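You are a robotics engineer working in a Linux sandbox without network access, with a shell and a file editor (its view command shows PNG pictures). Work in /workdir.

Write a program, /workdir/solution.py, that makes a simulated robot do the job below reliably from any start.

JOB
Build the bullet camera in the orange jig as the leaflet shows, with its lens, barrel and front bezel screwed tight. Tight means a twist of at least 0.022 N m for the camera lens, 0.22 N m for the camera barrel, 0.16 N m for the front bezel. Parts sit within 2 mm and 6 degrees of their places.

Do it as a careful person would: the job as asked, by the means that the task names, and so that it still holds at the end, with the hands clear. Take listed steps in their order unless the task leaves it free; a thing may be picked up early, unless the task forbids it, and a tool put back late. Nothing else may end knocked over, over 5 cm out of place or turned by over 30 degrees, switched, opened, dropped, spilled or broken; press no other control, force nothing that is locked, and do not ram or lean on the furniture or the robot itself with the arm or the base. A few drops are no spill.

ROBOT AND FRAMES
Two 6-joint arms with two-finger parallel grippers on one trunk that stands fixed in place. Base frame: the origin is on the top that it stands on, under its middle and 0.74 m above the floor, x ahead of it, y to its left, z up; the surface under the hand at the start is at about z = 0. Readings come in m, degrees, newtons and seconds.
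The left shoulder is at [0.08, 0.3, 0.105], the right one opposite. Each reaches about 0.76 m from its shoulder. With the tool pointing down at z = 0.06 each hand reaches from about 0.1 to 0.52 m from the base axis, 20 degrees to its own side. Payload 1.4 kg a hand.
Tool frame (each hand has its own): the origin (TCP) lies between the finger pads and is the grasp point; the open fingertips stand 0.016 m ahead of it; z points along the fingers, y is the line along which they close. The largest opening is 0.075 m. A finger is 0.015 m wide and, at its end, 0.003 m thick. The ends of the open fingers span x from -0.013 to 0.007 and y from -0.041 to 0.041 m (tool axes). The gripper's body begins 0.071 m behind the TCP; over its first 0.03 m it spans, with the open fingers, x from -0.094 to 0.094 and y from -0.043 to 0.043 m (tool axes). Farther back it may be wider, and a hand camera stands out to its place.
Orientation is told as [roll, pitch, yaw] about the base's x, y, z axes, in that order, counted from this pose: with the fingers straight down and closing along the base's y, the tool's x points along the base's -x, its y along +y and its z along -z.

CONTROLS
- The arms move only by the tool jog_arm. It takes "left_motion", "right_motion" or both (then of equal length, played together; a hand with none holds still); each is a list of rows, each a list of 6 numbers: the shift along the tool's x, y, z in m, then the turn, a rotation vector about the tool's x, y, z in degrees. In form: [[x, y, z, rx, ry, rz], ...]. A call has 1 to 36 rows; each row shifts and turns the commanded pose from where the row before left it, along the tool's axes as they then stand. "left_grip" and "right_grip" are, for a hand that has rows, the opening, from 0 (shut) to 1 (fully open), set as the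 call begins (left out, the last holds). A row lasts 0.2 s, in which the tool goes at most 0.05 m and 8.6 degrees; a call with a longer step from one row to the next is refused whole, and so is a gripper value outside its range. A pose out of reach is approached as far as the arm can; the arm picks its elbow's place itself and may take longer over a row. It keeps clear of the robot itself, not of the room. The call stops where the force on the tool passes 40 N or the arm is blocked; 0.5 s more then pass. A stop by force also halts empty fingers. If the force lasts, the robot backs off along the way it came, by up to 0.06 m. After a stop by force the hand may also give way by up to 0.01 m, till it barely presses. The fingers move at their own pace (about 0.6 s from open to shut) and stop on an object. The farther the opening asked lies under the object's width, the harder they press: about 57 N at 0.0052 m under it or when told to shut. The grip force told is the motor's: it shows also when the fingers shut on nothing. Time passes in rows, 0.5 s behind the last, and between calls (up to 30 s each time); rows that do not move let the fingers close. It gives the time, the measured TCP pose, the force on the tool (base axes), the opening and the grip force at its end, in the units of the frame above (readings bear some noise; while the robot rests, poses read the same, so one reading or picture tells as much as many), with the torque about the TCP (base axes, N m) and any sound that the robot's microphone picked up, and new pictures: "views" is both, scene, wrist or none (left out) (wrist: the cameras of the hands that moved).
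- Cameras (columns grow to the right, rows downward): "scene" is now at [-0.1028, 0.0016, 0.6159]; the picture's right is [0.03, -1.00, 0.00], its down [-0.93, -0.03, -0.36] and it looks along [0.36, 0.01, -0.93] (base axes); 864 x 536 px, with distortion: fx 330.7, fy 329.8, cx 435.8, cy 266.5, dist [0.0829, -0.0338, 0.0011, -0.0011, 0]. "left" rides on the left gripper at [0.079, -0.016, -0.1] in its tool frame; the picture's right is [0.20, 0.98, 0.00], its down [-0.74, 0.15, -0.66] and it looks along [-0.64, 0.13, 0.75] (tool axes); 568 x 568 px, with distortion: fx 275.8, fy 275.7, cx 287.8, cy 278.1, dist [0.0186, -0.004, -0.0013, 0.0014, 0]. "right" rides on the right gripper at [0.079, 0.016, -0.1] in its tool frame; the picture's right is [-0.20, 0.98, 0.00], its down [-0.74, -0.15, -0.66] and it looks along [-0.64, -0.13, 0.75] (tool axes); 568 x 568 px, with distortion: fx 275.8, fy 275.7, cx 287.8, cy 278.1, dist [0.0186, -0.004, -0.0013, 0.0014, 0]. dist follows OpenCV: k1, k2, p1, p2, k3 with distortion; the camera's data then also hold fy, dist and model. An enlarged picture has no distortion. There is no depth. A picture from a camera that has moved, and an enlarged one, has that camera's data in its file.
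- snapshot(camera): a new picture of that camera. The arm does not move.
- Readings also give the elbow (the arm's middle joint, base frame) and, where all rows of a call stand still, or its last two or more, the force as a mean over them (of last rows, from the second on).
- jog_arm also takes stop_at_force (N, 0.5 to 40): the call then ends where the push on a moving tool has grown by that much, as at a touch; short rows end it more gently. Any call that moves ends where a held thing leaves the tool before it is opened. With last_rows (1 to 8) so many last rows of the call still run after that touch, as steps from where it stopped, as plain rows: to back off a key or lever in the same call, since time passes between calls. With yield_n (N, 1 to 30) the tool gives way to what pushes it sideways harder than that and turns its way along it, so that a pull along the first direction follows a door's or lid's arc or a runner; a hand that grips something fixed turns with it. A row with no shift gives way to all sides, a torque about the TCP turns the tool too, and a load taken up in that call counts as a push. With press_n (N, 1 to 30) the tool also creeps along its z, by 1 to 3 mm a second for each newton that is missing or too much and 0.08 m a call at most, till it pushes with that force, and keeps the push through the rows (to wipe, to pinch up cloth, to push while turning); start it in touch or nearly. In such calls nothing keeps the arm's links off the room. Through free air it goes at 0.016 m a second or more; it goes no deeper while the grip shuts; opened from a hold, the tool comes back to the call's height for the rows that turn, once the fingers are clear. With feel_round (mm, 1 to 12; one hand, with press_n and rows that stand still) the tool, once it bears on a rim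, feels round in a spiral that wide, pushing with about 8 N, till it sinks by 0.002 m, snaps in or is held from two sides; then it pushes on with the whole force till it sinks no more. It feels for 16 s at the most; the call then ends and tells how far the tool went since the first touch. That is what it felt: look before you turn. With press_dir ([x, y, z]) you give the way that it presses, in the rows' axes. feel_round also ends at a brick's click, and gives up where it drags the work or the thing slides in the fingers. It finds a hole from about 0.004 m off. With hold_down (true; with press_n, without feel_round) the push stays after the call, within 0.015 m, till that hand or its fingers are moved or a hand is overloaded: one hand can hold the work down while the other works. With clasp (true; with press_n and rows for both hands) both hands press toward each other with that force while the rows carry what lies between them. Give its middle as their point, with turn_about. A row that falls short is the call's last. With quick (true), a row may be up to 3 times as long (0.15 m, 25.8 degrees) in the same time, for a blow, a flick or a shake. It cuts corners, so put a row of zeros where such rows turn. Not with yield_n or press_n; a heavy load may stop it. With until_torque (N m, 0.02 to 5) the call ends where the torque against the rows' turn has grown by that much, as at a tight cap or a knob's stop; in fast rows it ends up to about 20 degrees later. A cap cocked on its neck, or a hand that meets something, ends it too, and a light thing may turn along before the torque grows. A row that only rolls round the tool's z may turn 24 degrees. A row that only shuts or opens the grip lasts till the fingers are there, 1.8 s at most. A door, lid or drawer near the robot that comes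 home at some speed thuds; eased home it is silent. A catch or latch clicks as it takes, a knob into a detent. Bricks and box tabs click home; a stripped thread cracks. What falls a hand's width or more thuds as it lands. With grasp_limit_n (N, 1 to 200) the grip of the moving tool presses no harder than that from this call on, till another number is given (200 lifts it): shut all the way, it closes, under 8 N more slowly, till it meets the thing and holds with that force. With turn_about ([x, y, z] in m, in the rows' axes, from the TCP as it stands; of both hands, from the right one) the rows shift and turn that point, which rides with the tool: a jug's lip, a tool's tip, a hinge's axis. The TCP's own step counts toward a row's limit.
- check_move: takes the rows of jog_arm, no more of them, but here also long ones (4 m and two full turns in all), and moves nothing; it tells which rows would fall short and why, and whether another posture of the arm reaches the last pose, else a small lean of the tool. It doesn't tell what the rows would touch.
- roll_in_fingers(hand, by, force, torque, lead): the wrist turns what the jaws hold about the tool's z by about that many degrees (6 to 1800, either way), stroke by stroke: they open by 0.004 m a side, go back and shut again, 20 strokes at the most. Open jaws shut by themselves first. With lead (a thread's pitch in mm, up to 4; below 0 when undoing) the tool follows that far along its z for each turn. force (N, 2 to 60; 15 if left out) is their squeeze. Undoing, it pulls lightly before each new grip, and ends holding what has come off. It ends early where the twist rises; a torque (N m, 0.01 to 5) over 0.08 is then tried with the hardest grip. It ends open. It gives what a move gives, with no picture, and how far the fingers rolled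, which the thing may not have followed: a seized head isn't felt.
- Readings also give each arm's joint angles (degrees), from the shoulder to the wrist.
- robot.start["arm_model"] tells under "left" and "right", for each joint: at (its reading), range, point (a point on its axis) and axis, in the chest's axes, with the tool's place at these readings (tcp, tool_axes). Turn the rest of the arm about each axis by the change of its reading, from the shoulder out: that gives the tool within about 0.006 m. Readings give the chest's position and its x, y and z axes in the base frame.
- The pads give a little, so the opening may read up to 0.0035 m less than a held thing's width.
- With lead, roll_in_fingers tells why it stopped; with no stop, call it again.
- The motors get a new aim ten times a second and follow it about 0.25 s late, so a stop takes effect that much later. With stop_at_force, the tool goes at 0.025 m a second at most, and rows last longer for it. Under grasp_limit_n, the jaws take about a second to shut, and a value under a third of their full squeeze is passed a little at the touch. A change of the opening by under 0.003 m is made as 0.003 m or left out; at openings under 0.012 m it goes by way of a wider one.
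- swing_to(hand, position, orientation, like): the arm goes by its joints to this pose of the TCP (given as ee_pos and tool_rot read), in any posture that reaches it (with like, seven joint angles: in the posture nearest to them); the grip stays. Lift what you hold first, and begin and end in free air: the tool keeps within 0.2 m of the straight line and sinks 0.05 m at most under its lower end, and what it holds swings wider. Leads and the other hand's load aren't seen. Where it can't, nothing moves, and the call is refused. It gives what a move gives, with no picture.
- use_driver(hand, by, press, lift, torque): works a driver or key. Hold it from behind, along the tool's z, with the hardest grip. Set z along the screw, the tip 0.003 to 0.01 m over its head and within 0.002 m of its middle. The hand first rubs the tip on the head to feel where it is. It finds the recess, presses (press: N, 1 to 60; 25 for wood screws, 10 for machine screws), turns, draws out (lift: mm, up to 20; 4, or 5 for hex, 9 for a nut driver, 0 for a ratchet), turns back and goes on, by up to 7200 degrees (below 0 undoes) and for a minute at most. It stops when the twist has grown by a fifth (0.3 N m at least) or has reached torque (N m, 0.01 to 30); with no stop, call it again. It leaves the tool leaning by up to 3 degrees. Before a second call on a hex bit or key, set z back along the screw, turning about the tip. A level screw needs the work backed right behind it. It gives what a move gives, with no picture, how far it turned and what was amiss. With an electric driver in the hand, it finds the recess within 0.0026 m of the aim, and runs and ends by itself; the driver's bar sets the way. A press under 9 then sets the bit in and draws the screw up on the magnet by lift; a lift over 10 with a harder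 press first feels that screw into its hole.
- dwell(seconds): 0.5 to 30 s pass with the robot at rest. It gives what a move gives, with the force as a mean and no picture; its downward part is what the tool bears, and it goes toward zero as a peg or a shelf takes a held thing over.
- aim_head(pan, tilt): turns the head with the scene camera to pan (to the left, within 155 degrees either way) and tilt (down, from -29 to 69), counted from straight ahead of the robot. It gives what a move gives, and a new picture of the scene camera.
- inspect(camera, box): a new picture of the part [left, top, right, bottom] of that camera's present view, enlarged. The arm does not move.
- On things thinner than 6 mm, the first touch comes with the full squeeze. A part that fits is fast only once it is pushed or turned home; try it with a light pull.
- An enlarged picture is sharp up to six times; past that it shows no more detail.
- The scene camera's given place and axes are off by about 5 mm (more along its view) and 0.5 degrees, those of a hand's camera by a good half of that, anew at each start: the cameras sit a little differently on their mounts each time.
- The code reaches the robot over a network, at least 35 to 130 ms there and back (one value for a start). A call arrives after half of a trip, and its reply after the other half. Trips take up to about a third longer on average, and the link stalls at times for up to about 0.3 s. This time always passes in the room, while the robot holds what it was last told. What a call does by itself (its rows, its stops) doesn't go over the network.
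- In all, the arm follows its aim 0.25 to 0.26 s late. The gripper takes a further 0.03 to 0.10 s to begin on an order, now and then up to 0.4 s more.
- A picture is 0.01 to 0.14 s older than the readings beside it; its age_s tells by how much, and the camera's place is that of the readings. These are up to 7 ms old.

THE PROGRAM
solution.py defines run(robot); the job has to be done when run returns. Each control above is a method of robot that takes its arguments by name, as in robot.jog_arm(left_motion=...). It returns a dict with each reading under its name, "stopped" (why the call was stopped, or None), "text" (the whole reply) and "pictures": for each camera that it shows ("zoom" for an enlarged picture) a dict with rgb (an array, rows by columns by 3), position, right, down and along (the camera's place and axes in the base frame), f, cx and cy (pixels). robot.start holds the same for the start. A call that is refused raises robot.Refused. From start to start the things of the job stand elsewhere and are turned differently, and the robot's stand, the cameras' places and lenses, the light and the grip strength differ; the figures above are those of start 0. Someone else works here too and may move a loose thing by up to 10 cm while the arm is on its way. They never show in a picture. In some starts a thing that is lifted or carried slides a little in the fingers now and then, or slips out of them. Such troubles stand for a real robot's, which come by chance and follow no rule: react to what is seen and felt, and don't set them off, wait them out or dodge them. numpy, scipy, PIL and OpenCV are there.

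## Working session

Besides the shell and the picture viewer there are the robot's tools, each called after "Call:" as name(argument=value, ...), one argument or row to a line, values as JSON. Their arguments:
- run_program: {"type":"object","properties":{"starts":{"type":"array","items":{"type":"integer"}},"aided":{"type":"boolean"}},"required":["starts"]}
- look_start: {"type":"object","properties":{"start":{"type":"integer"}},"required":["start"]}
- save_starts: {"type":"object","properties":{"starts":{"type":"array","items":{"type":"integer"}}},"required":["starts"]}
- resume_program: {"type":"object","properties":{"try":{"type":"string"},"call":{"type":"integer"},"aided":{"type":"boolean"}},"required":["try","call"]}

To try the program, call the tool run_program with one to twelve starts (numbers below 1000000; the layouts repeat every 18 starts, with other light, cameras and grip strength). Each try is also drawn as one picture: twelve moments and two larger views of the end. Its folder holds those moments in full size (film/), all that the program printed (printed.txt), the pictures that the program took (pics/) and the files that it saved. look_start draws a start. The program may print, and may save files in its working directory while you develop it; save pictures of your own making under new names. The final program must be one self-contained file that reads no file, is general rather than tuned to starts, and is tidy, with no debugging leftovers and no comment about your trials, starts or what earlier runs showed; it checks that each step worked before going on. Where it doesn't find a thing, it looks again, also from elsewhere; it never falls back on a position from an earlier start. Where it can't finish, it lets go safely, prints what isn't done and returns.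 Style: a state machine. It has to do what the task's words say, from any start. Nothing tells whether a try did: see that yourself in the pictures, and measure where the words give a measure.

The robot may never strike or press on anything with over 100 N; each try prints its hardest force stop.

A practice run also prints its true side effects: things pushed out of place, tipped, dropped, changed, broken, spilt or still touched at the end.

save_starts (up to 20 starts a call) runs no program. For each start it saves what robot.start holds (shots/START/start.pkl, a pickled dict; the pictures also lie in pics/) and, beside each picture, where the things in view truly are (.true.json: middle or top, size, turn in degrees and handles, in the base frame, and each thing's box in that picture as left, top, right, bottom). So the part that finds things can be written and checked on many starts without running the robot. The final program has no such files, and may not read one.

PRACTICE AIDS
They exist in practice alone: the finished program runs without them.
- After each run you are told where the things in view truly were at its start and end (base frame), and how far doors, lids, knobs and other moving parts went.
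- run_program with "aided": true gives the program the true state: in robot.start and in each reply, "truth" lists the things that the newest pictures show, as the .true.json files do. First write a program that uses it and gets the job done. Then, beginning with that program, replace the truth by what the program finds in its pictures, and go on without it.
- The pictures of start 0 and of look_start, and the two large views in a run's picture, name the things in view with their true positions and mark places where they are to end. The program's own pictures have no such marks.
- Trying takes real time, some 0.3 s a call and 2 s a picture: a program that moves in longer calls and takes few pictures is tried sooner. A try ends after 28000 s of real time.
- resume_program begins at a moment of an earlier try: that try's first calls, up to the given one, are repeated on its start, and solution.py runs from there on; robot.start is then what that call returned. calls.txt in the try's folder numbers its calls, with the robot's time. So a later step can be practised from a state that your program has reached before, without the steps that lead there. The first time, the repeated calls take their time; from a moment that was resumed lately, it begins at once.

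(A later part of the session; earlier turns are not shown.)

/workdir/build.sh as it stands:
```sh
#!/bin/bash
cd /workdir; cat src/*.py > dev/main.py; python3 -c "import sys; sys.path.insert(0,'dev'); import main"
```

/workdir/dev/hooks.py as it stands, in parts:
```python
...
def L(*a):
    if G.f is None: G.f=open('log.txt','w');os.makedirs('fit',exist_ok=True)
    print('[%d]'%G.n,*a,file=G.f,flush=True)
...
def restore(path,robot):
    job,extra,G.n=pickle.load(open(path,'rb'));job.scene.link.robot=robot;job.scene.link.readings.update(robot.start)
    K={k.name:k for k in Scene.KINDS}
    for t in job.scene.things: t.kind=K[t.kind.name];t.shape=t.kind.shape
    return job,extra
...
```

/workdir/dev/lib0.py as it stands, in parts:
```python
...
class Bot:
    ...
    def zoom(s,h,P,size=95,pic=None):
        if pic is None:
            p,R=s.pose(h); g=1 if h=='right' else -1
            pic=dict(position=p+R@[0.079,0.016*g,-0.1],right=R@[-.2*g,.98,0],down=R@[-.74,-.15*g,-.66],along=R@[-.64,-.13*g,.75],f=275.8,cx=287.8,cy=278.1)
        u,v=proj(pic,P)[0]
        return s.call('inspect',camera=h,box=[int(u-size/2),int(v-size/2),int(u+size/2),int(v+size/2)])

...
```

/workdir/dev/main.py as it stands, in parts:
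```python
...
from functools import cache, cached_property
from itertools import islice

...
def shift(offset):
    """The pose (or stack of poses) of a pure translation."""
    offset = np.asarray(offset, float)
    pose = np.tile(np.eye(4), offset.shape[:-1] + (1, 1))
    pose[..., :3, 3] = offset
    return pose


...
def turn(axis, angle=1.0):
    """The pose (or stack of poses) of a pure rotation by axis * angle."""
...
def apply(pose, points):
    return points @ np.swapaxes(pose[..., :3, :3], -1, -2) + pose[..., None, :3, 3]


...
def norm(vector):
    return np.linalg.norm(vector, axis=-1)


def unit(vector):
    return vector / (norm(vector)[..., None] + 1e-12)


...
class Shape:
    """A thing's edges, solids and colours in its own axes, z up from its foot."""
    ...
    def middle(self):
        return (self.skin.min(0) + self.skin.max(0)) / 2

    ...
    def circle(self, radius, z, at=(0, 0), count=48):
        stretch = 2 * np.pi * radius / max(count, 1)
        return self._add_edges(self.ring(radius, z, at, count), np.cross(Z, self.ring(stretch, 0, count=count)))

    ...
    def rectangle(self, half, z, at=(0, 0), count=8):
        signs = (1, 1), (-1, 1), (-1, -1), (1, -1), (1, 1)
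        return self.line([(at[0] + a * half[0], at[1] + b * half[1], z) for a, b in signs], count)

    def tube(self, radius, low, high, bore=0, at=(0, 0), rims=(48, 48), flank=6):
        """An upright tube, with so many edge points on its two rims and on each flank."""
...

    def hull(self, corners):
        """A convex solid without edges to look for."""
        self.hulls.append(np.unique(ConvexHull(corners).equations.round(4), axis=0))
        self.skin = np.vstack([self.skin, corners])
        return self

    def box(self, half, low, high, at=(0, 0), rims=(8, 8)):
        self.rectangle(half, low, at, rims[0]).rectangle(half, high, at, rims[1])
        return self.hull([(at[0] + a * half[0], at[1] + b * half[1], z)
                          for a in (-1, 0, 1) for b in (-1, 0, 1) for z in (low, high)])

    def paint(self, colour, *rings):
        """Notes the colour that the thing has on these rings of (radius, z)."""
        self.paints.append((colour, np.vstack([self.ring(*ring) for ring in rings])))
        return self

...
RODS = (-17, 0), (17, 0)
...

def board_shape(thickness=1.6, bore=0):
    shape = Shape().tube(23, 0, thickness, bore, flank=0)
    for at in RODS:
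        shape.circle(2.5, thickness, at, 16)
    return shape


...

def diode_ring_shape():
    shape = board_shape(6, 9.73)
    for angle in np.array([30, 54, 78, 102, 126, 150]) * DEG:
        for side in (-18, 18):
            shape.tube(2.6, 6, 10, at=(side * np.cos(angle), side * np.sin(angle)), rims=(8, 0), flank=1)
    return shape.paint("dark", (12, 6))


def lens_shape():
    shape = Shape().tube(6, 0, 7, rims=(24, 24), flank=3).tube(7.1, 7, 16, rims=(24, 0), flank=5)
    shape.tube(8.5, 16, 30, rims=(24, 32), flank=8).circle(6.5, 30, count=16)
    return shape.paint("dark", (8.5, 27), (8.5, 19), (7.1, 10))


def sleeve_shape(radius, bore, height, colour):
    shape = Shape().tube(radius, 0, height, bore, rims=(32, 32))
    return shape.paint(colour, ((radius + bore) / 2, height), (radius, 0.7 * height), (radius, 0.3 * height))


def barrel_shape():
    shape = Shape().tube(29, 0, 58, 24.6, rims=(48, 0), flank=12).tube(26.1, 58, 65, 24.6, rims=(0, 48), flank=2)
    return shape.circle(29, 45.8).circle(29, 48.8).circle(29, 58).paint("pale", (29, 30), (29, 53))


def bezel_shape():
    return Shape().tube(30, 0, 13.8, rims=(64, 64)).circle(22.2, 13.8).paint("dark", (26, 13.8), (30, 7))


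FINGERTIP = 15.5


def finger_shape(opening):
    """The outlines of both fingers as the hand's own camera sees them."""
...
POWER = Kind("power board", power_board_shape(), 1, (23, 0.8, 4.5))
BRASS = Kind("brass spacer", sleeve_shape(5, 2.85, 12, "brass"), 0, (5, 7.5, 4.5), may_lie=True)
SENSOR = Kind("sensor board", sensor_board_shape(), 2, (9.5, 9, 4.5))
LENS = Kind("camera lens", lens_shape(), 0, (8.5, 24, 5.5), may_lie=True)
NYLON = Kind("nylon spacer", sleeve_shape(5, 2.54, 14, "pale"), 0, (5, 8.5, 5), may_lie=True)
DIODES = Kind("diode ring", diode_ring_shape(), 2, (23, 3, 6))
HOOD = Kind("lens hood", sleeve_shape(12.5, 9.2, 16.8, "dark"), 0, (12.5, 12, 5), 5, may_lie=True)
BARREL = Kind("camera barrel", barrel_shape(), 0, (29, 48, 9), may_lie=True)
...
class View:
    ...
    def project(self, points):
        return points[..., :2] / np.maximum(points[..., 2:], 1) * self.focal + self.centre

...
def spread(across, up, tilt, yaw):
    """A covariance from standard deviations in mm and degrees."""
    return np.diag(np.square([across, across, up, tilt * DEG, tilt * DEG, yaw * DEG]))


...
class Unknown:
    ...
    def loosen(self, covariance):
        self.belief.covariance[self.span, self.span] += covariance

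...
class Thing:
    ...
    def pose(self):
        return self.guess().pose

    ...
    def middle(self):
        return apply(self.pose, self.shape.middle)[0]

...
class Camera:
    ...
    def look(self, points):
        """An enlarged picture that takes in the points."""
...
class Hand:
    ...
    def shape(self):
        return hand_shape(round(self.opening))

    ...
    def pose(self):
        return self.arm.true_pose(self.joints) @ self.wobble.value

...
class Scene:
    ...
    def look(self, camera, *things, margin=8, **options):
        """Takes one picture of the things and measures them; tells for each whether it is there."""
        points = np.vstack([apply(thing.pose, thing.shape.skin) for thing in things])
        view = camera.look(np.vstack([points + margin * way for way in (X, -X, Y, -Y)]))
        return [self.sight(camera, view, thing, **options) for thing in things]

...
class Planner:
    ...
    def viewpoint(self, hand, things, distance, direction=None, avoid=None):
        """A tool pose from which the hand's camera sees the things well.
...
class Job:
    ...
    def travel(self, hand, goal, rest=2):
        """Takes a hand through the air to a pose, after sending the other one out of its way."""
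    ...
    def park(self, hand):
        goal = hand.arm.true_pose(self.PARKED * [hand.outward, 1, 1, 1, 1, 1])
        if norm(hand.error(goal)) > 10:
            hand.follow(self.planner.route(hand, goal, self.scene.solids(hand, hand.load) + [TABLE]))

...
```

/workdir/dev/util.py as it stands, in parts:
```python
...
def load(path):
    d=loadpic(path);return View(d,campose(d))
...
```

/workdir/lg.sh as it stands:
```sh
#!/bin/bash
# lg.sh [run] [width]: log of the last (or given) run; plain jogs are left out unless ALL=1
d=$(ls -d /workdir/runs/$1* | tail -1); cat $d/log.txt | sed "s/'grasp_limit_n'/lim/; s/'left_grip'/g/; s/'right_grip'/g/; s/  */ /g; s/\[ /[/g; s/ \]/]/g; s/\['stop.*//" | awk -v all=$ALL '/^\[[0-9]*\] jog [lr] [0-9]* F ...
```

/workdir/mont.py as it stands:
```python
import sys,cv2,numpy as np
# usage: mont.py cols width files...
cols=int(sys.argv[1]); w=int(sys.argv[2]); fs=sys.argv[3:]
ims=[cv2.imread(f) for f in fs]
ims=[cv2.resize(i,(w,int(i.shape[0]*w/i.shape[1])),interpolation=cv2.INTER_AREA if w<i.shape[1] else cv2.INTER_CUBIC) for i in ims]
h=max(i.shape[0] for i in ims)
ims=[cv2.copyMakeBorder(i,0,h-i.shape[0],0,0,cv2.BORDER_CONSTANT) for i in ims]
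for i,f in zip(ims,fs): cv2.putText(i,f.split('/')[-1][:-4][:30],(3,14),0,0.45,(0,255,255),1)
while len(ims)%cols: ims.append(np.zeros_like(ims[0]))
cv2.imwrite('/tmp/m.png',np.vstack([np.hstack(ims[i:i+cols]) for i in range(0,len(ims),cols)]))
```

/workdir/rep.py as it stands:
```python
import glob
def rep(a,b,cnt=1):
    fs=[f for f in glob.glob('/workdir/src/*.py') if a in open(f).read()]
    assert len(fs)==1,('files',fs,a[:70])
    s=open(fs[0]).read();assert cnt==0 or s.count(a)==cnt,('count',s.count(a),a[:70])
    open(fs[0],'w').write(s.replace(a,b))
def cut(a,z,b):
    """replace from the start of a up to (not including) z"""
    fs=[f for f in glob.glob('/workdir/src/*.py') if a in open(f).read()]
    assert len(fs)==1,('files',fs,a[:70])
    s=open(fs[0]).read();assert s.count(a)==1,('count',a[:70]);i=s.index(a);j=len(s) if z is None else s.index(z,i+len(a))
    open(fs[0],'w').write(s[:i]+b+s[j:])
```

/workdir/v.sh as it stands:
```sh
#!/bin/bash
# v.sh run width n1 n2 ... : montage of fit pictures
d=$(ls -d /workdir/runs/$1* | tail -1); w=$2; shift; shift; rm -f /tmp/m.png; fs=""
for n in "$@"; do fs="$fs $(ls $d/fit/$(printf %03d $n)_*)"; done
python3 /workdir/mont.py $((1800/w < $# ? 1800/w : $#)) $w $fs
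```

View /tmp/m.png

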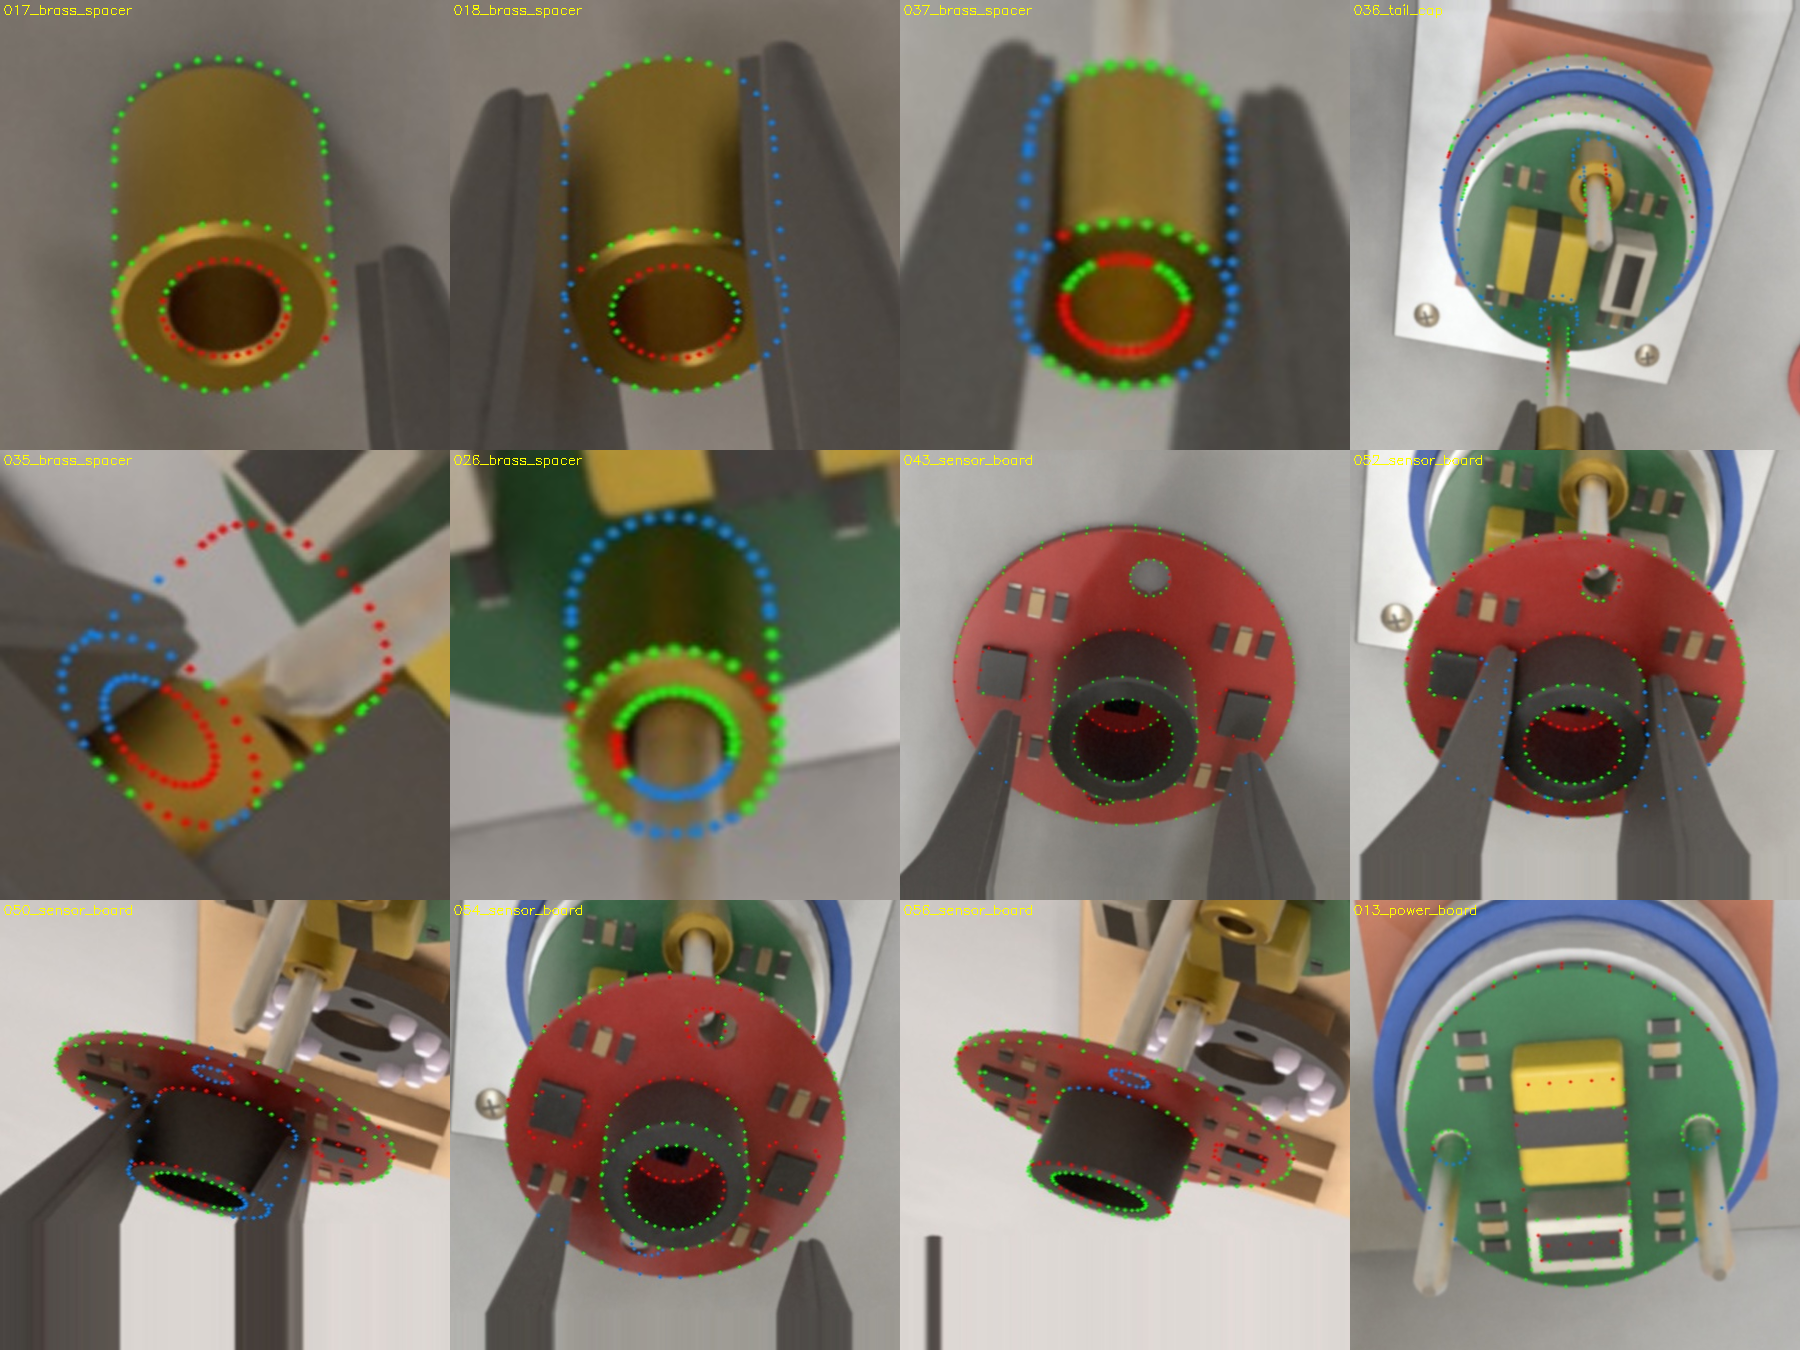

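```bash
cd /workdir && ls runs/004_start10/pics/*zoom.png runs/005_start10/pics/*zoom.png runs/009_start10/pics/*zoom.png | wc -l; sed -n 1,25p dev/dims.py | cut -c1-260; python3 - <<'E'
import cv2,numpy as np
a=cv2.imread('/workdir/runs/021_start10/fit/052_sensor_board.jpg');b=cv2.imread('/workdir/runs/021_start10/fit/049_tail_cap.jpg');c=cv2.imread('/workdir/runs/021_start10/fit/043_sensor_board.jpg')
print(a.shape,b.shape,c.shape)
f=lambda i:cv2.resize(i,(600,600),interpolation=cv2.INTER_CUBIC)
n=a.shape[0];cv2.imwrite('/tmp/m2.png',np.hstack([f(a[:n//2,n//4:3*n//4]),f(b),f(c[60:-60,60:-60])]))
E
```

```text
143
import sys; sys.path.insert(0,'/workdir/dev')
from vis0 import *
from scipy.optimize import least_squares
from types import SimpleNamespace as NS
def m_cap(p):
    M=Model().tube(p.r,p.z1,p.z2).tube(p.rt,p.z2,p.z3).box(p.fx,p.fy,0,p.z1,top=False)
    for s in(-1,1): M.tube(p.rc,p.z3,p.z4,at=(s*p.d,0),n=16,ns=2).tube(p.rr,p.z4,68,at=(s*p.d,0),ns=14,top=False,bot=False)
    return M
def m_ring(p): return Model().tube(p.r,0,p.h,p.ri,n=64,ns=0)
def m_power(p):
    M=Model().tube(p.r,0,p.h,n=64,ns=0).box(p.bx,p.by,p.h,p.bz,at=(0,p.b0),n=6).box(p.cx,p.cy,p.h,p.cz,at=(0,p.c0),n=6).rect(p.ex,p.ey,p.cz,(0,p.c0),4)
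    for s in(-1,1): M.circle(p.rh,p.h,(s*p.d,0),20)
    return M
def m_sensor(p):
    M=Model().tube(p.r,0,p.h,n=64,ns=0).tube(p.ro,p.h,p.z,p.ri,n=32)
    for s in(-1,1): M.circle(p.rh,p.h,(s*p.d,0),20).box(p.cx,p.cx,p.h,p.cz,(0,s*p.c0),4)
    return M
def m_diode(p):
    M=Model().tube(p.r,0,p.h,p.ri,n=48,ns=2)
    for s in(-1,1):
        M.circle(p.rh,p.h,(s*p.d,0),20)
        for k in range(6):
            a=np.radians(90*s+(k-2.5)*p.da);M.tube(p.rl,p.h,p.zl,at=(p.dl*np.cos(a),p.dl*np.sin(a)),n=8,ns=1,top=False)
    return M
def m_tube(p): return Model().tube(p.r,0,p.h,p.ri,n=32)
(431, 431, 3) (537, 537, 3) (582, 582, 3)
```

View /tmp/m2.png

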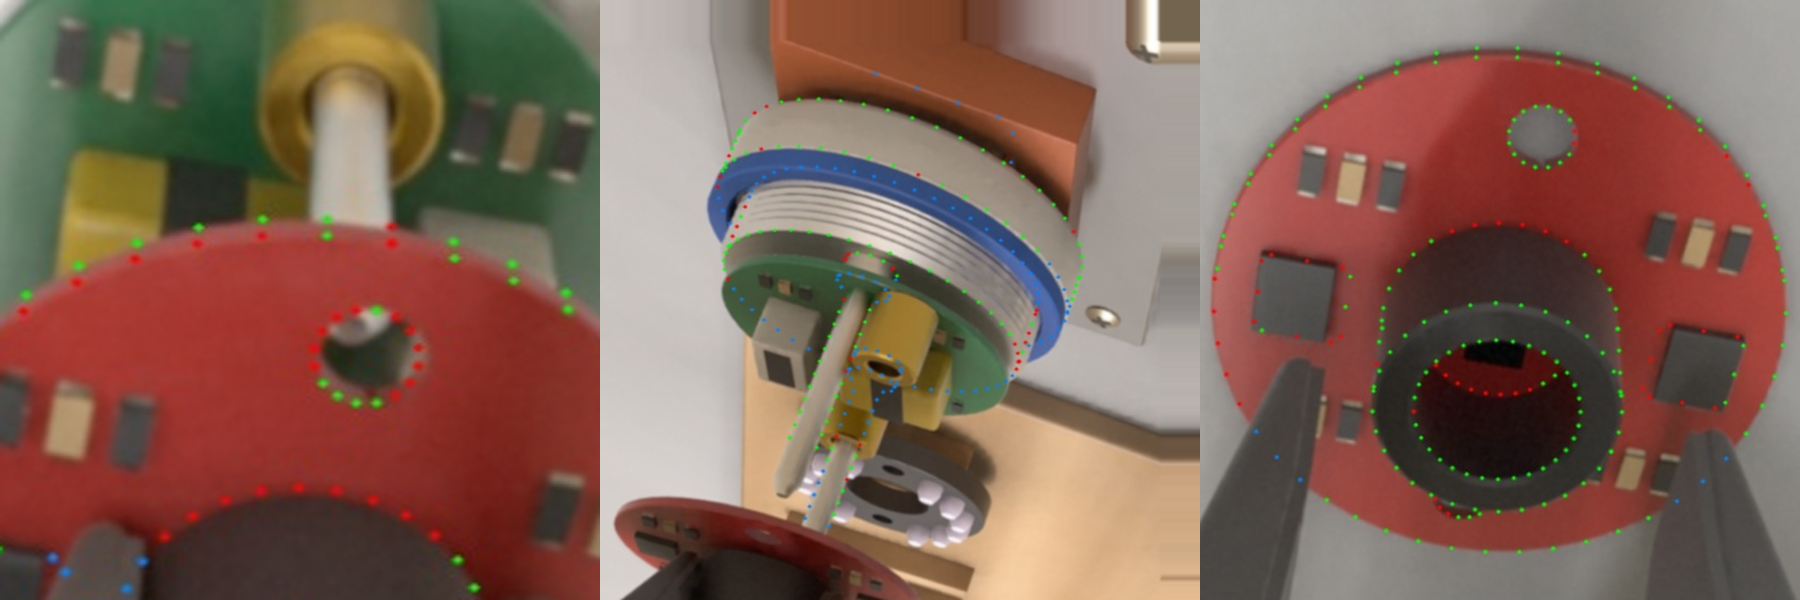

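```bash
cd /workdir && cat > solution.py <<'E'
import sys; sys.path.insert(0,'/workdir/dev')
from ex import *
@guarded
def run(robot):
    j,_=restore('/workdir/runs/014_start10/cal.pkl',robot);s=j.scene
    for k in POWER,DIODES,RING: t=s.the(k);t.put(shift([-3,-2,16-t.pose[2,3]])@t.pose,spread(3,1,2,2))
    for h in s.hands:
      for t in s.things:
        if not t.kind.grip or (t.middle[1]>30)!=(h.side=='left'): continue
        for sw,up in (0,2.5),(-70,1.3),(70,.9):
            try: j.travel(h,j.planner.viewpoint(h,[t],170,apply(turn(Z,sw*DEG),unit(h.arm.foot-t.middle))[0]+up*Z))
            except Setback as e: L(e);continue
            t.unknown.loosen(spread(2,2,1,2));s.look(h.camera,t,margin=5,least=.35)
      j.park(h)
E
```

```text
(no output)
```

Call:
resume_program(
  try="014_start10",
  call=58,
)

```text
start 10: the program ran to its end; ended at 320 s after 80 calls; force stops 0; side effects: none; picture: runs/022_start10/film.png
truly, at the start (base frame, m): tail cap middle [0.389, -0.106, 0.039], turned -26.0 degrees; sealing ring middle [0.296, 0.307, 0.018], turned -96.0 degrees; power board middle [0.204, 0.228, 0.021], turned -96.0 degrees; sensor board middle [0.375, 0.039, 0.007], turned -68.0 degrees; diode ring middle [0.287, 0.219, 0.019], turned -96.0 degrees; lens hood middle [0.207, 0.08, 0.009], turned 81.0 degrees; brass spacer middle [0.111, -0.101, 0.006], turned 99.0 degrees; nylon spacer middle [0.214, 0.018, 0.007], turned -37.0 degrees; brass spacer middle [0.14, 0.084, 0.006], turned -100.0 degrees; nylon spacer middle [0.457, -0.108, 0.007], turned 22.0 degrees; camera lens middle [0.241, -0.179, 0.024], turned 87.0 degrees; camera barrel middle [0.407, -0.207, 0.033], turned 78.0 degrees; front bezel middle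 [0.413, 0.163, 0.007], turned -17.0 degrees; ribbed parts board middle [0.25, 0.268, 0.008], turned -96.0 degrees; leaflet middle [0.581, 0.139, 0.133], turned -88.0 degrees; peg board middle [0.268, -0.13, 0.008], turned -93.0 degrees
truly, at the end (base frame, m): tail cap middle [0.389, -0.106, 0.039], turned -26.0 degrees; sealing ring middle [0.296, 0.307, 0.018], turned -96.0 degrees; power board middle [0.204, 0.228, 0.021], turned -96.0 degrees; sensor board middle [0.375, 0.039, 0.007], turned -68.0 degrees; diode ring middle [0.287, 0.219, 0.019], turned -96.0 degrees; lens hood middle [0.207, 0.08, 0.009], turned 81.0 degrees; brass spacer middle [0.111, -0.101, 0.006], turned 99.0 degrees; nylon spacer middle [0.214, 0.018, 0.007], turned -37.0 degrees; brass spacer middle [0.14, 0.084, 0.006], turned -100.0 degrees; nylon spacer middle [0.457, -0.108, 0.007], turned 22.0 degrees; camera lens middle [0.241, -0.179, 0.024], turned 87.0 degrees; camera barrel middle [0.407, -0.207, 0.033], turned 78.0 degrees; front bezel middle [0.413, 0.163, 0.007], turned -17.0 degrees; orange fuse middle [0.246, 0.492, 0.017], turned -90.0 degrees; fuse stand middle [0.278, 0.555, 0.008], turned -90.0 degrees; output plug middle [0.31, 0.492, 0.019], turned -90.0 degrees
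```

```bash
cd /workdir && ./lg.sh | cut -d' ' -f2-
```

```text
see l sealing ring True s0.91 v1.00 m0.6 [-0.3 0.7 -1.6] [299.2 306.5 17.1] t0.2 y-0.0 #1
see l sealing ring True s0.95 v1.00 m0.4 [0.5 0.2 -0.4] [299.5 306.7 17.4] t0.2 y-0.0 #2
see l sealing ring True s0.94 v1.00 m0.6 [-0.7 -0.3 -1.3] [299. 305.7 17.3] t0.1 y-0.0 #3
see l power board True s0.75 v1.00 m0.6 [0.8 1.6 -0.1] [206.9 227.1 17.] t0.1 y-95.6 #4
see l power board True s0.69 v1.00 m0.7 [0.3 0.2 -0.] [207.3 227. 17.1] t0.5 y-95.8 #5
see l power board True s0.72 v1.00 m1.1 [-0.7 -0.7 -1.8] [206.2 226. 16.5] t0.3 y-95.6 #6
see l diode ring True s0.89 v1.00 m0.4 [-0.5 0.4 -0.9] [289.6 217.5 16.6] t0.4 y84.0 #7
see l diode ring True s0.81 v1.00 m0.7 [0.7 0. -1.2] [290.2 218.4 16.6] t0.2 y84.3 #8
see l diode ring True s0.84 v1.00 m0.4 [-0.5 -0. -0.7] [290.3 217.8 16.7] t0.2 y84.2 #9
see l sensor board True s0.78 v1.00 m0.5 [0. 0.6 -1.] [377.7 37.9 0.6] t0.4 y112.1 #10
see l sensor board True s0.75 v1.00 m0.9 [1.2 -0.1 1.2] [378.3 36.7 0.4] t0.5 y112.6 #11
see l sensor board True s0.75 v1.00 m0.7 [1. 0.7 0.4] [378. 37.8 0.7] t0.2 y112.5 #12
see l front bezel True s0.50 v0.93 m0.9 [-1.4 -0. -0.9] [415.4 161.9 0.1] t0.5 y-0.0 #13
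see l front bezel True s0.56 v1.00 m1.0 [1.3 0.3 0.8] [416.8 161.8 -0.3] t0.5 y-0.0 #14
see l front bezel True s0.51 v1.00 m0.6 [0.5 0.3 1.4] [416.9 163. -0.2] t0.5 y-0.0 #15
see l lens hood True s0.86 v1.00 m1.3 [0.4 0.5 -0.4] [209.6 78.4 0.3] t1.2 y-0.0 #16
see l lens hood True s0.86 v1.00 m1.0 [-0.2 0.1 1.4] [209.1 77.5 -0.2] t0.7 y-0.0 #17
see l lens hood True s0.93 v1.00 m0.5 [0.1 0.2 0.6] [209.6 77.7 -0.] t0.3 y-0.0 #18
see l brass spacer True s0.82 v1.00 m0.7 [-0. -1.3 1.5] [142. 82.1 -0.8] t0.2 y0.0 #19
see l brass spacer True s0.86 v1.00 m0.8 [0.8 0.6 -1.2] [143. 81.5 -0.4] t0.3 y-0.0 #20
see l brass spacer True s0.85 v1.00 m0.6 [1. 0.2 -0.] [143.3 82.4 -0.3] t0.0 y-0.0 #21
see r camera barrel True s0.71 v1.00 m1.8 [-2.9 3.9 0.7] [410.8 -212.3 0.4] t0.4 y-0.0 #22
see r camera barrel True s0.76 v1.00 m0.7 [1.2 0.4 -1.] [410.9 -211.3 0.8] t0.3 y-0.0 #23
see r camera barrel True s0.70 v0.92 m1.0 [-0.9 -0.7 -2.1] [411.5 -213. 0.2] t0.4 y-0.0 #24
see r tail cap True s0.86 v1.00 m0.9 [-1.6 0.6 -1.3] [393.3 -109.2 0.8] t0.6 y153.9 #25
see r tail cap True s0.81 v1.00 m0.5 [0.4 -0.5 -0.9] [392.3 -109.4 0.8] t0.6 y153.9 #26
see r tail cap True s0.78 v0.93 m0.6 [0. 0.2 -0.3] [392. -109.5 1.] t0.3 y154.5 #27
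see r camera lens True s0.77 v0.95 m0.7 [-0.3 0.1 -1.7] [243.5 -182.2 9.] t0.1 y0.0 #28
see r camera lens True s0.75 v0.90 m0.8 [1.2 0.8 -1.2] [243.7 -181.3 9.9] t0.3 y0.0 #29
see r camera lens True s0.75 v0.86 m1.3 [-0.8 -1.5 -2.7] [244.1 -183.4 8.7] t0.1 y0.0 #30
see r brass spacer True s0.88 v1.00 m0.8 [-0.9 0.4 -0.9] [113.2 -104.5 1.] t0.1 y0.0 #31
see r brass spacer True s0.84 v1.00 m0.8 [1.6 -0.6 -0.6] [112.5 -103.2 0.6] t0.4 y0.0 #32
see r brass spacer True s0.87 v1.00 m0.7 [-0. -1.3 -0.8] [113.2 -103.8 -0.3] t0.3 y0.0 #33
see r nylon spacer True s0.90 v1.00 m0.7 [0.2 0.2 -2.2] [215.7 15.5 0.4] t0.2 y0.0 #34
see r nylon spacer True s0.91 v1.00 m0.5 [-0.2 0.6 -0.] [215.9 15.2 0.9] t0.5 y0.0 #35
see r nylon spacer True s0.92 v1.00 m0.6 [-0.5 -0.8 0.1] [216.2 15.1 0.1] t0.5 y0.0 #36
see r nylon spacer True s0.94 v1.00 m2.5 [0.4 0.3 -1.5] [459. -109. 1.1] t2.2 y-0.0 #37
see r nylon spacer True s0.87 v1.00 m1.7 [-1.3 0.7 1.2] [459.3 -110.6 1.1] t0.9 y-0.0 #38
see r nylon spacer True s0.91 v1.00 m0.8 [-1.7 -0.9 0.4] [460.7 -110.9 0.] t1.0 y-0.0 #39
```

```bash
cd /workdir && ./v.sh 022 450 6 9 10 13 15 16 18 23 24 28 30 36
```

```text
(no output)
```

View /tmp/m.png

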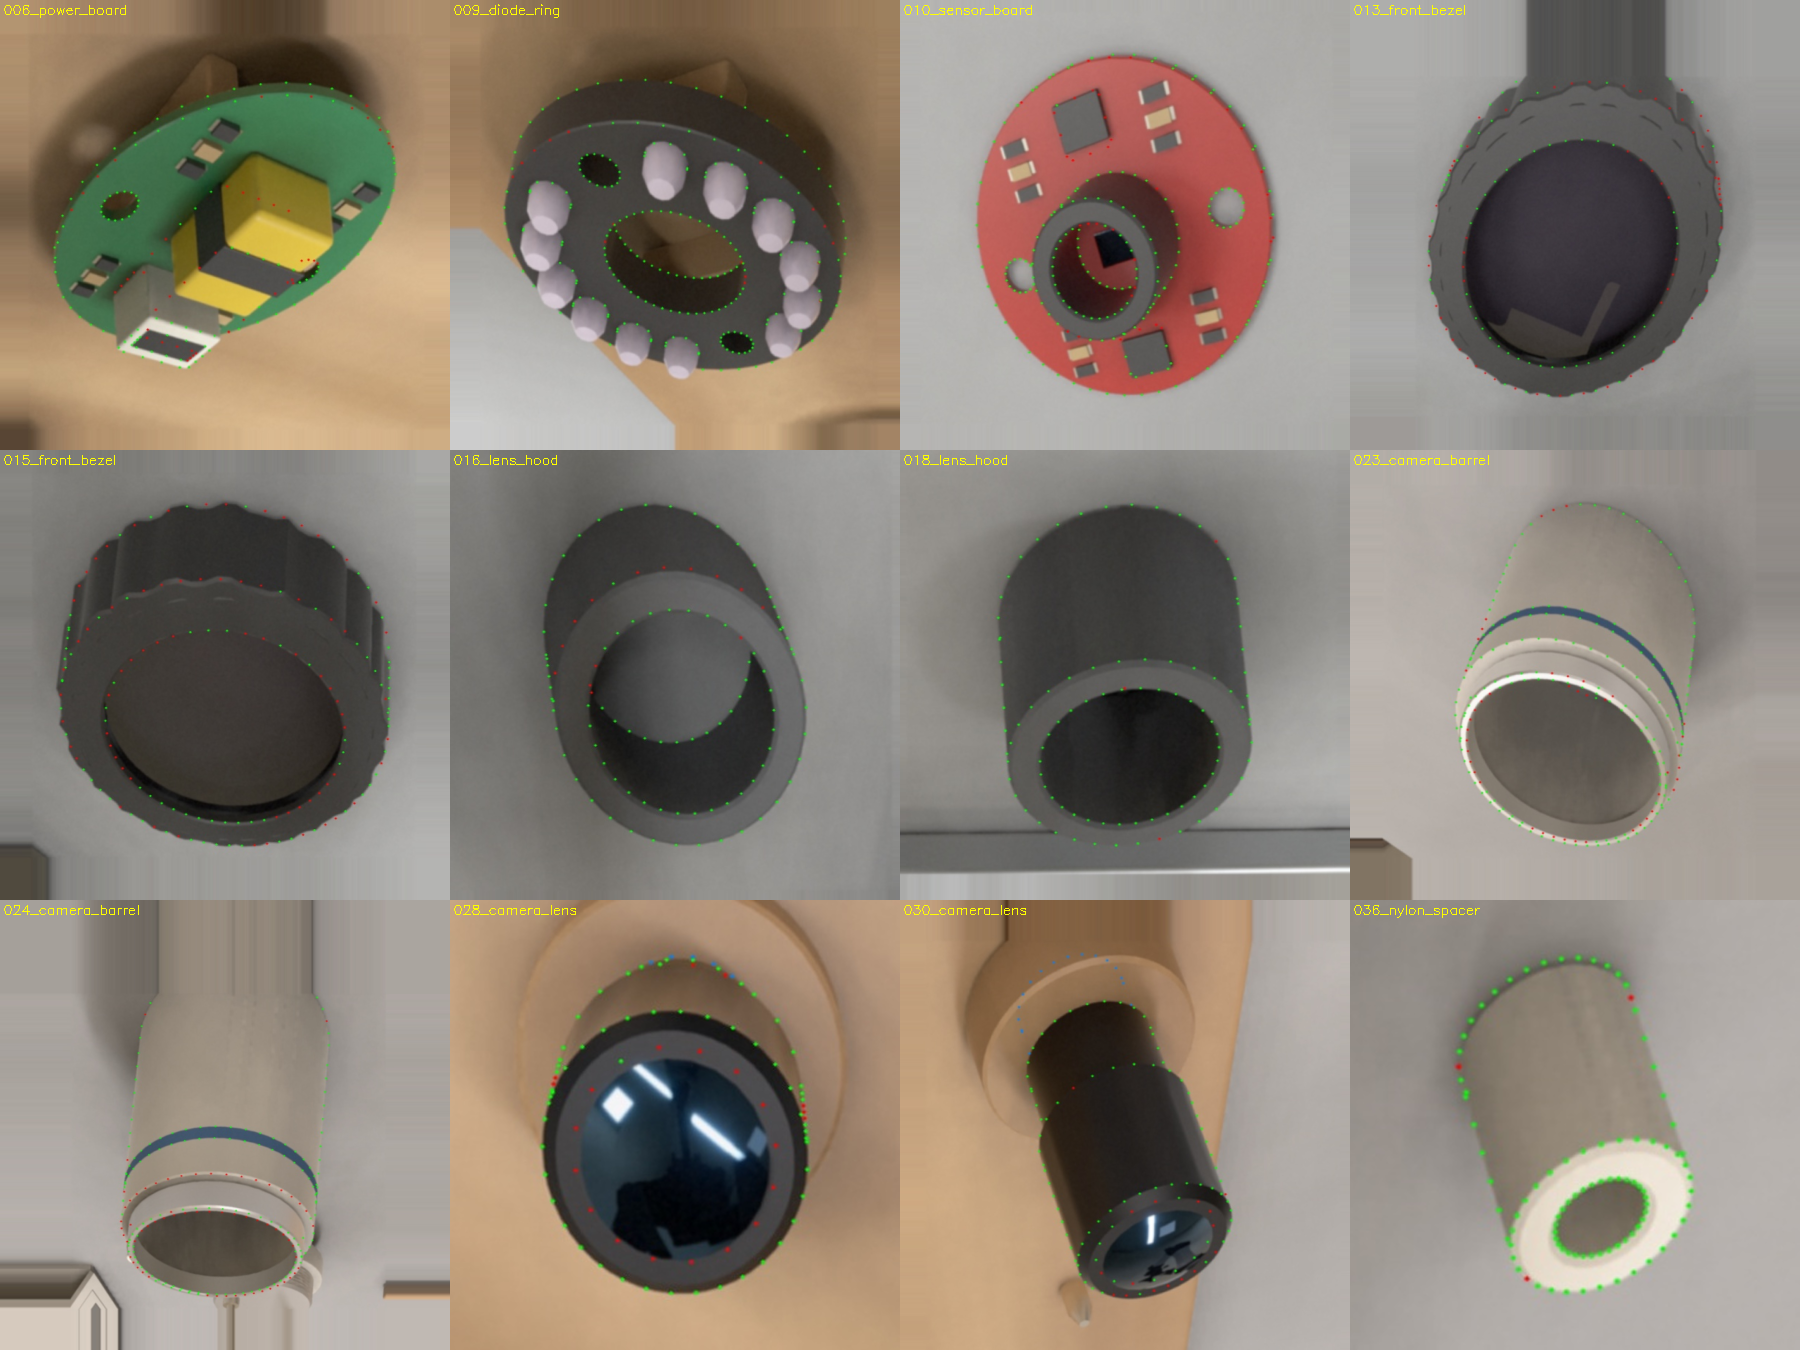

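```bash
cd /workdir && cat >> dev/util.py <<'E'
def fits_of(run):
    d=sorted(glob.glob('/workdir/runs/%s*'%run))[-1];J=[(f,json.load(open(f))) for f in sorted(glob.glob(d+'/pics/*zoom.json'))];f=open(d+'/fits.pkl','rb');R={}
    while 1:
        try: n,name,fo,ce,pose,cam,hid=pickle.load(f)
        except EOFError: return R
        c=sorted((norm(np.array(j['position'])*1e3-cam[:3,3]),p) for p,j in J if abs(j['f']-fo)<.01 and abs(j['cx']-ce[0])<.01 and abs(j['cy']-ce[1])<.01)
        if c: R[n]=(c[0][1][:-5]+'.png',pose,name,cam)
E
python3 - <<'E'
import sys;sys.path.insert(0,'dev')
from util import *
R=fits_of('022');ims=[]
for n,z in (10,2.4),(4,2.4):
    v=load(R[n][0]);g=np.arange(-25,25,1/14);x,y=np.meshgrid(g,-g);uv=v.project(apply(R[n][1],np.dstack([x,y,0*x+z]))).astype(np.float32)
    im=cv2.remap((255*(v.image[...,::-1]/255)**.7).astype(np.uint8),uv,None,1)
    for k in range(0,700,70): im[k,::3]=0;im[::3,k]=0
    ims.append(im)
cv2.imwrite('/tmp/m2.png',np.hstack(ims))
E
```

```text
(no output)
```

View /tmp/m2.png

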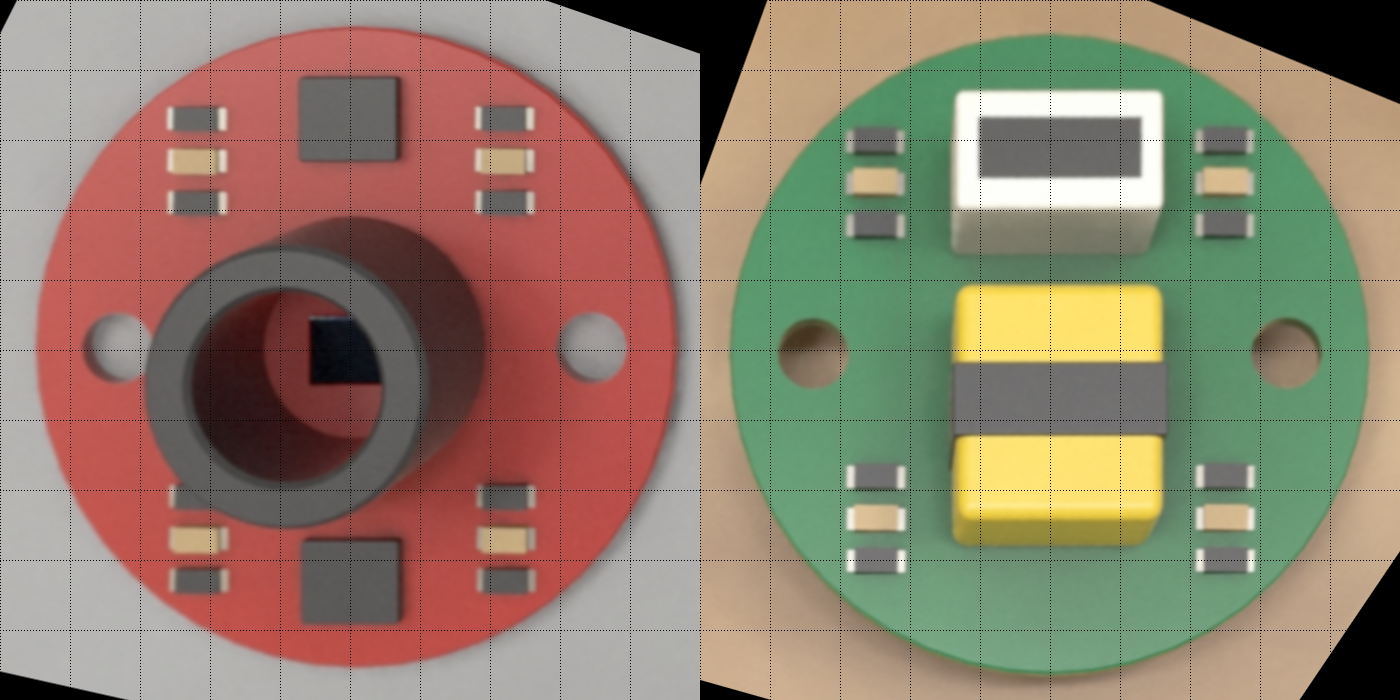

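```bash
cd /workdir && python3 - <<'E'
from rep import *
rep('''    def hull(self, corners):''','''    def sleeve(self, radius, bore, low, high, bevel, funnel):
        """A tube whose outer rims and whose mouth are chamfered."""
        self.tube(radius, low + bevel, high - bevel, bore, rims=(32, 32))
        return self.tube(radius - bevel, low, high, bore + funnel, rims=(24, 24), flank=0)

    def hull(self, corners):''')
cut("def board_shape(","def diode_ring_shape",'''def board_shape(thickness=1.6, bore=0, chips=None):
    shape = Shape().tube(23, 0, thickness, bore, rims=(64, 64), flank=0)
    for at in RODS:
        shape.circle(2.5, thickness, at, 20)
    for a, b, row in product((-1, 1), (-1, 1), (-3, 0, 3)) if chips else ():
        shape.rectangle((2.05, 0.85), 2.4, (a * chips[0], b * chips[1] + row), 2)
    return shape


def power_board_shape():
    shape = board_shape(chips=(12.5, 12)).box((6.9, 7.9), 1.6, 10.4, (0, -6), (5, 5)).rectangle((7.1, 2.5), 10.7, (0, -6), 4)
    shape.box((7, 4), 1.6, 9.6, (0, 11), (5, 5)).rectangle((5.5, 2), 9.7, (0, 11), 5)
    return shape.paint("green", (21.3, 1.6))


def sensor_board_shape():
    shape = board_shape(chips=(11, 13.5)).sleeve(9.5, 6.3, 1.1, 13.6, 0.5, 0.6)
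    for y in (-16.5, 16.5):
        shape.rectangle((3.5, 3), 2.6, (0, y), 4)
    return shape.paint("red", (21.3, 1.6))


''')
rep("from itertools import islice","from itertools import islice, product")
cut("def lens_shape():","FINGERTIP =",'''def lens_shape():
    shape = Shape().tube(6, 0, 7, rims=(24, 24), flank=3).tube(7.1, 7, 16, rims=(24, 0), flank=5)
    shape.tube(8.5, 16, 29.2, rims=(24, 32), flank=8).tube(7.7, 29.2, 30, rims=(0, 32), flank=0).circle(6.1, 30, count=24)
    return shape.paint("dark", (8.5, 27), (8.5, 19), (7.1, 10))


def sleeve_shape(radius, bore, height, bevel, funnel, colour):
    shape = Shape().sleeve(radius, bore, 0, height, bevel, funnel)
    return shape.paint(colour, ((radius + bore) / 2, height), (radius, 0.7 * height), (radius, 0.3 * height))


def barrel_shape():
    shape = Shape().tube(29, 0, 57.2, 24.6, rims=(0, 0), flank=12).tube(26.1, 57, 65, 24.6, rims=(0, 48), flank=2)
    for z in 0.6, 45.8, 48.8, 57.2:
        shape.circle(29, z)
    return shape.paint("pale", (29, 30), (29, 53))


def bezel_shape():
    shape = Shape().tube(29.8, 0.2, 13.7, rims=(64, 64)).circle(22.2, 14, count=64)
    return shape.paint("dark", (26, 14), (30, 7))


''')
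rep('sleeve_shape(5, 2.85, 12, "brass")','sleeve_shape(5, 2.5, 12, 0.5, 0.6, "brass")')
rep('sleeve_shape(5, 2.54, 14, "pale")','sleeve_shape(5, 2.5, 14, 0.5, 0.6, "pale")')
rep('sleeve_shape(12.5, 9.2, 16.8, "dark")','sleeve_shape(12.5, 9.2, 16.8, 0.5, 0.6, "dark")')
E
./build.sh; export OMP_NUM_THREADS=1 OPENBLAS_NUM_THREADS=1
(python3 dev/refit.py BRASS 'sleeve_shape(5, 2.5, 12, 0.5, 0.6, "brass")' "2.5 12 0.5 0.6" 022;python3 dev/refit.py NYLON 'sleeve_shape(5, 2.5, 14, 0.5, 0.6, "pale")' "2.5 14 0.5 0.6" 022;python3 dev/refit.py HOOD 'sleeve_shape(12.5, 9.2, 16.8, 0.5, 0.6, "pale")' "9.2 16.8 0.5 0.6" 022; python3 dev/refit.py LENS lens_shape "7.1 7 16 29.2 7.7 6.1" 022;python3 dev/refit.py BEZEL bezel_shape "0.2 13.7 22.2" 022 ) > /tmp/a.txt &
python3 dev/refit.py POWER power_board_shape "12.5 12 6.9 7.9 10.4 6 7.1 2.5 10.7 7 9.6 11 5.5 2 9.7" 021 022; python3 dev/refit.py SENSOR sensor_board_shape "11 13.5 9.5 6.3 13.6 0.5 0.6 16.5 3.5 3 2.6" 021 022;python3 dev/refit.py BARREL barrel_shape "57.2 24.6 26.1 0.6 45.8 48.8" 022; wait; cat /tmp/a.txt
```

```text
12 score 0.582 [0.52 0.55 0.57 0.57 0.57 0.57 0.59 0.6  0.61 0.63 0.71 0.72]
12 score 0.697 [0.58 0.66 0.68 0.69 0.69 0.7  0.7  0.7  0.7  0.71 0.74 0.76]
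12.5->12.52(0.01)  12->12.07(0.01)  6.9->7.02(0.01)  7.9->7.77(0.01)  10.4->10.63(0.03)  6->6.14(0.02)  7.1->7.31(0.02)  2.5->2.54(0.01)  10.7->10.84(0.03)  7->7.03(0.01)  9.6->10.46(0.02)  11->11.01(0.02)  5.5->5.55(0.01)  2->2.10(0.01)  9.7->10.87(0.02)
12 score 0.694 [0.6  0.66 0.66 0.66 0.68 0.69 0.7  0.71 0.71 0.72 0.73 0.73]
12 score 0.747 [0.63 0.68 0.69 0.72 0.74 0.74 0.75 0.76 0.76 0.77 0.78 0.78]
11->11.15(0.01)  13.5->13.55(0.01)  9.5->9.52(0.01)  6.3->6.40(0.01)  13.6->13.67(0.02)  0.5->0.46(0.01)  0.6->0.34(0.01)  16.5->16.60(0.01)  3.5->3.48(0.01)  3->2.95(0.01)  2.6->2.72(0.02)
3 score 0.751 [0.71 0.75 0.76]
3 score 0.844 [0.79 0.84 0.9 ]
57.2->57.59(0.03)  24.6->24.81(0.02)  26.1->26.07(0.02)  0.6->0.66(0.13)  45.8->45.86(0.04)  48.8->48.83(0.04)
6 score 0.756 [0.67 0.74 0.75 0.76 0.78 0.81]
6 score 0.876 [0.8  0.85 0.86 0.89 0.91 0.93]
2.5->2.57(0.01)  12->12.48(0.06)  0.5->0.43(0.01)  0.6->0.38(0.01)
6 score 0.837 [0.76 0.82 0.83 0.84 0.87 0.88]
6 score 0.918 [0.88 0.9  0.91 0.93 0.93 0.94]
2.5->2.54(0.01)  14->14.05(0.06)  0.5->0.42(0.01)  0.6->0.39(0.01)
3 score 0.747 [0.66 0.75 0.77]
3 score 0.862 [0.79 0.86 0.87]
9.2->9.21(0.01)  16.8->17.30(0.07)  0.5->0.43(0.02)  0.6->0.40(0.02)
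3 score 0.737 [0.7  0.74 0.92]
3 score 0.926 [0.93 0.93 0.98]
7.1->7.18(0.03)  7->5.81(0.10)  16->14.83(0.07)  29.2->28.96(0.03)  7.7->7.61(0.02)  6.1->6.04(0.02)
3 score 0.547 [0.51 0.55 0.55]
3 score 0.553 [0.51 0.55 0.56]
0.2->0.09(0.06)  13.7->13.61(0.04)  22.2->22.19(0.01)
```

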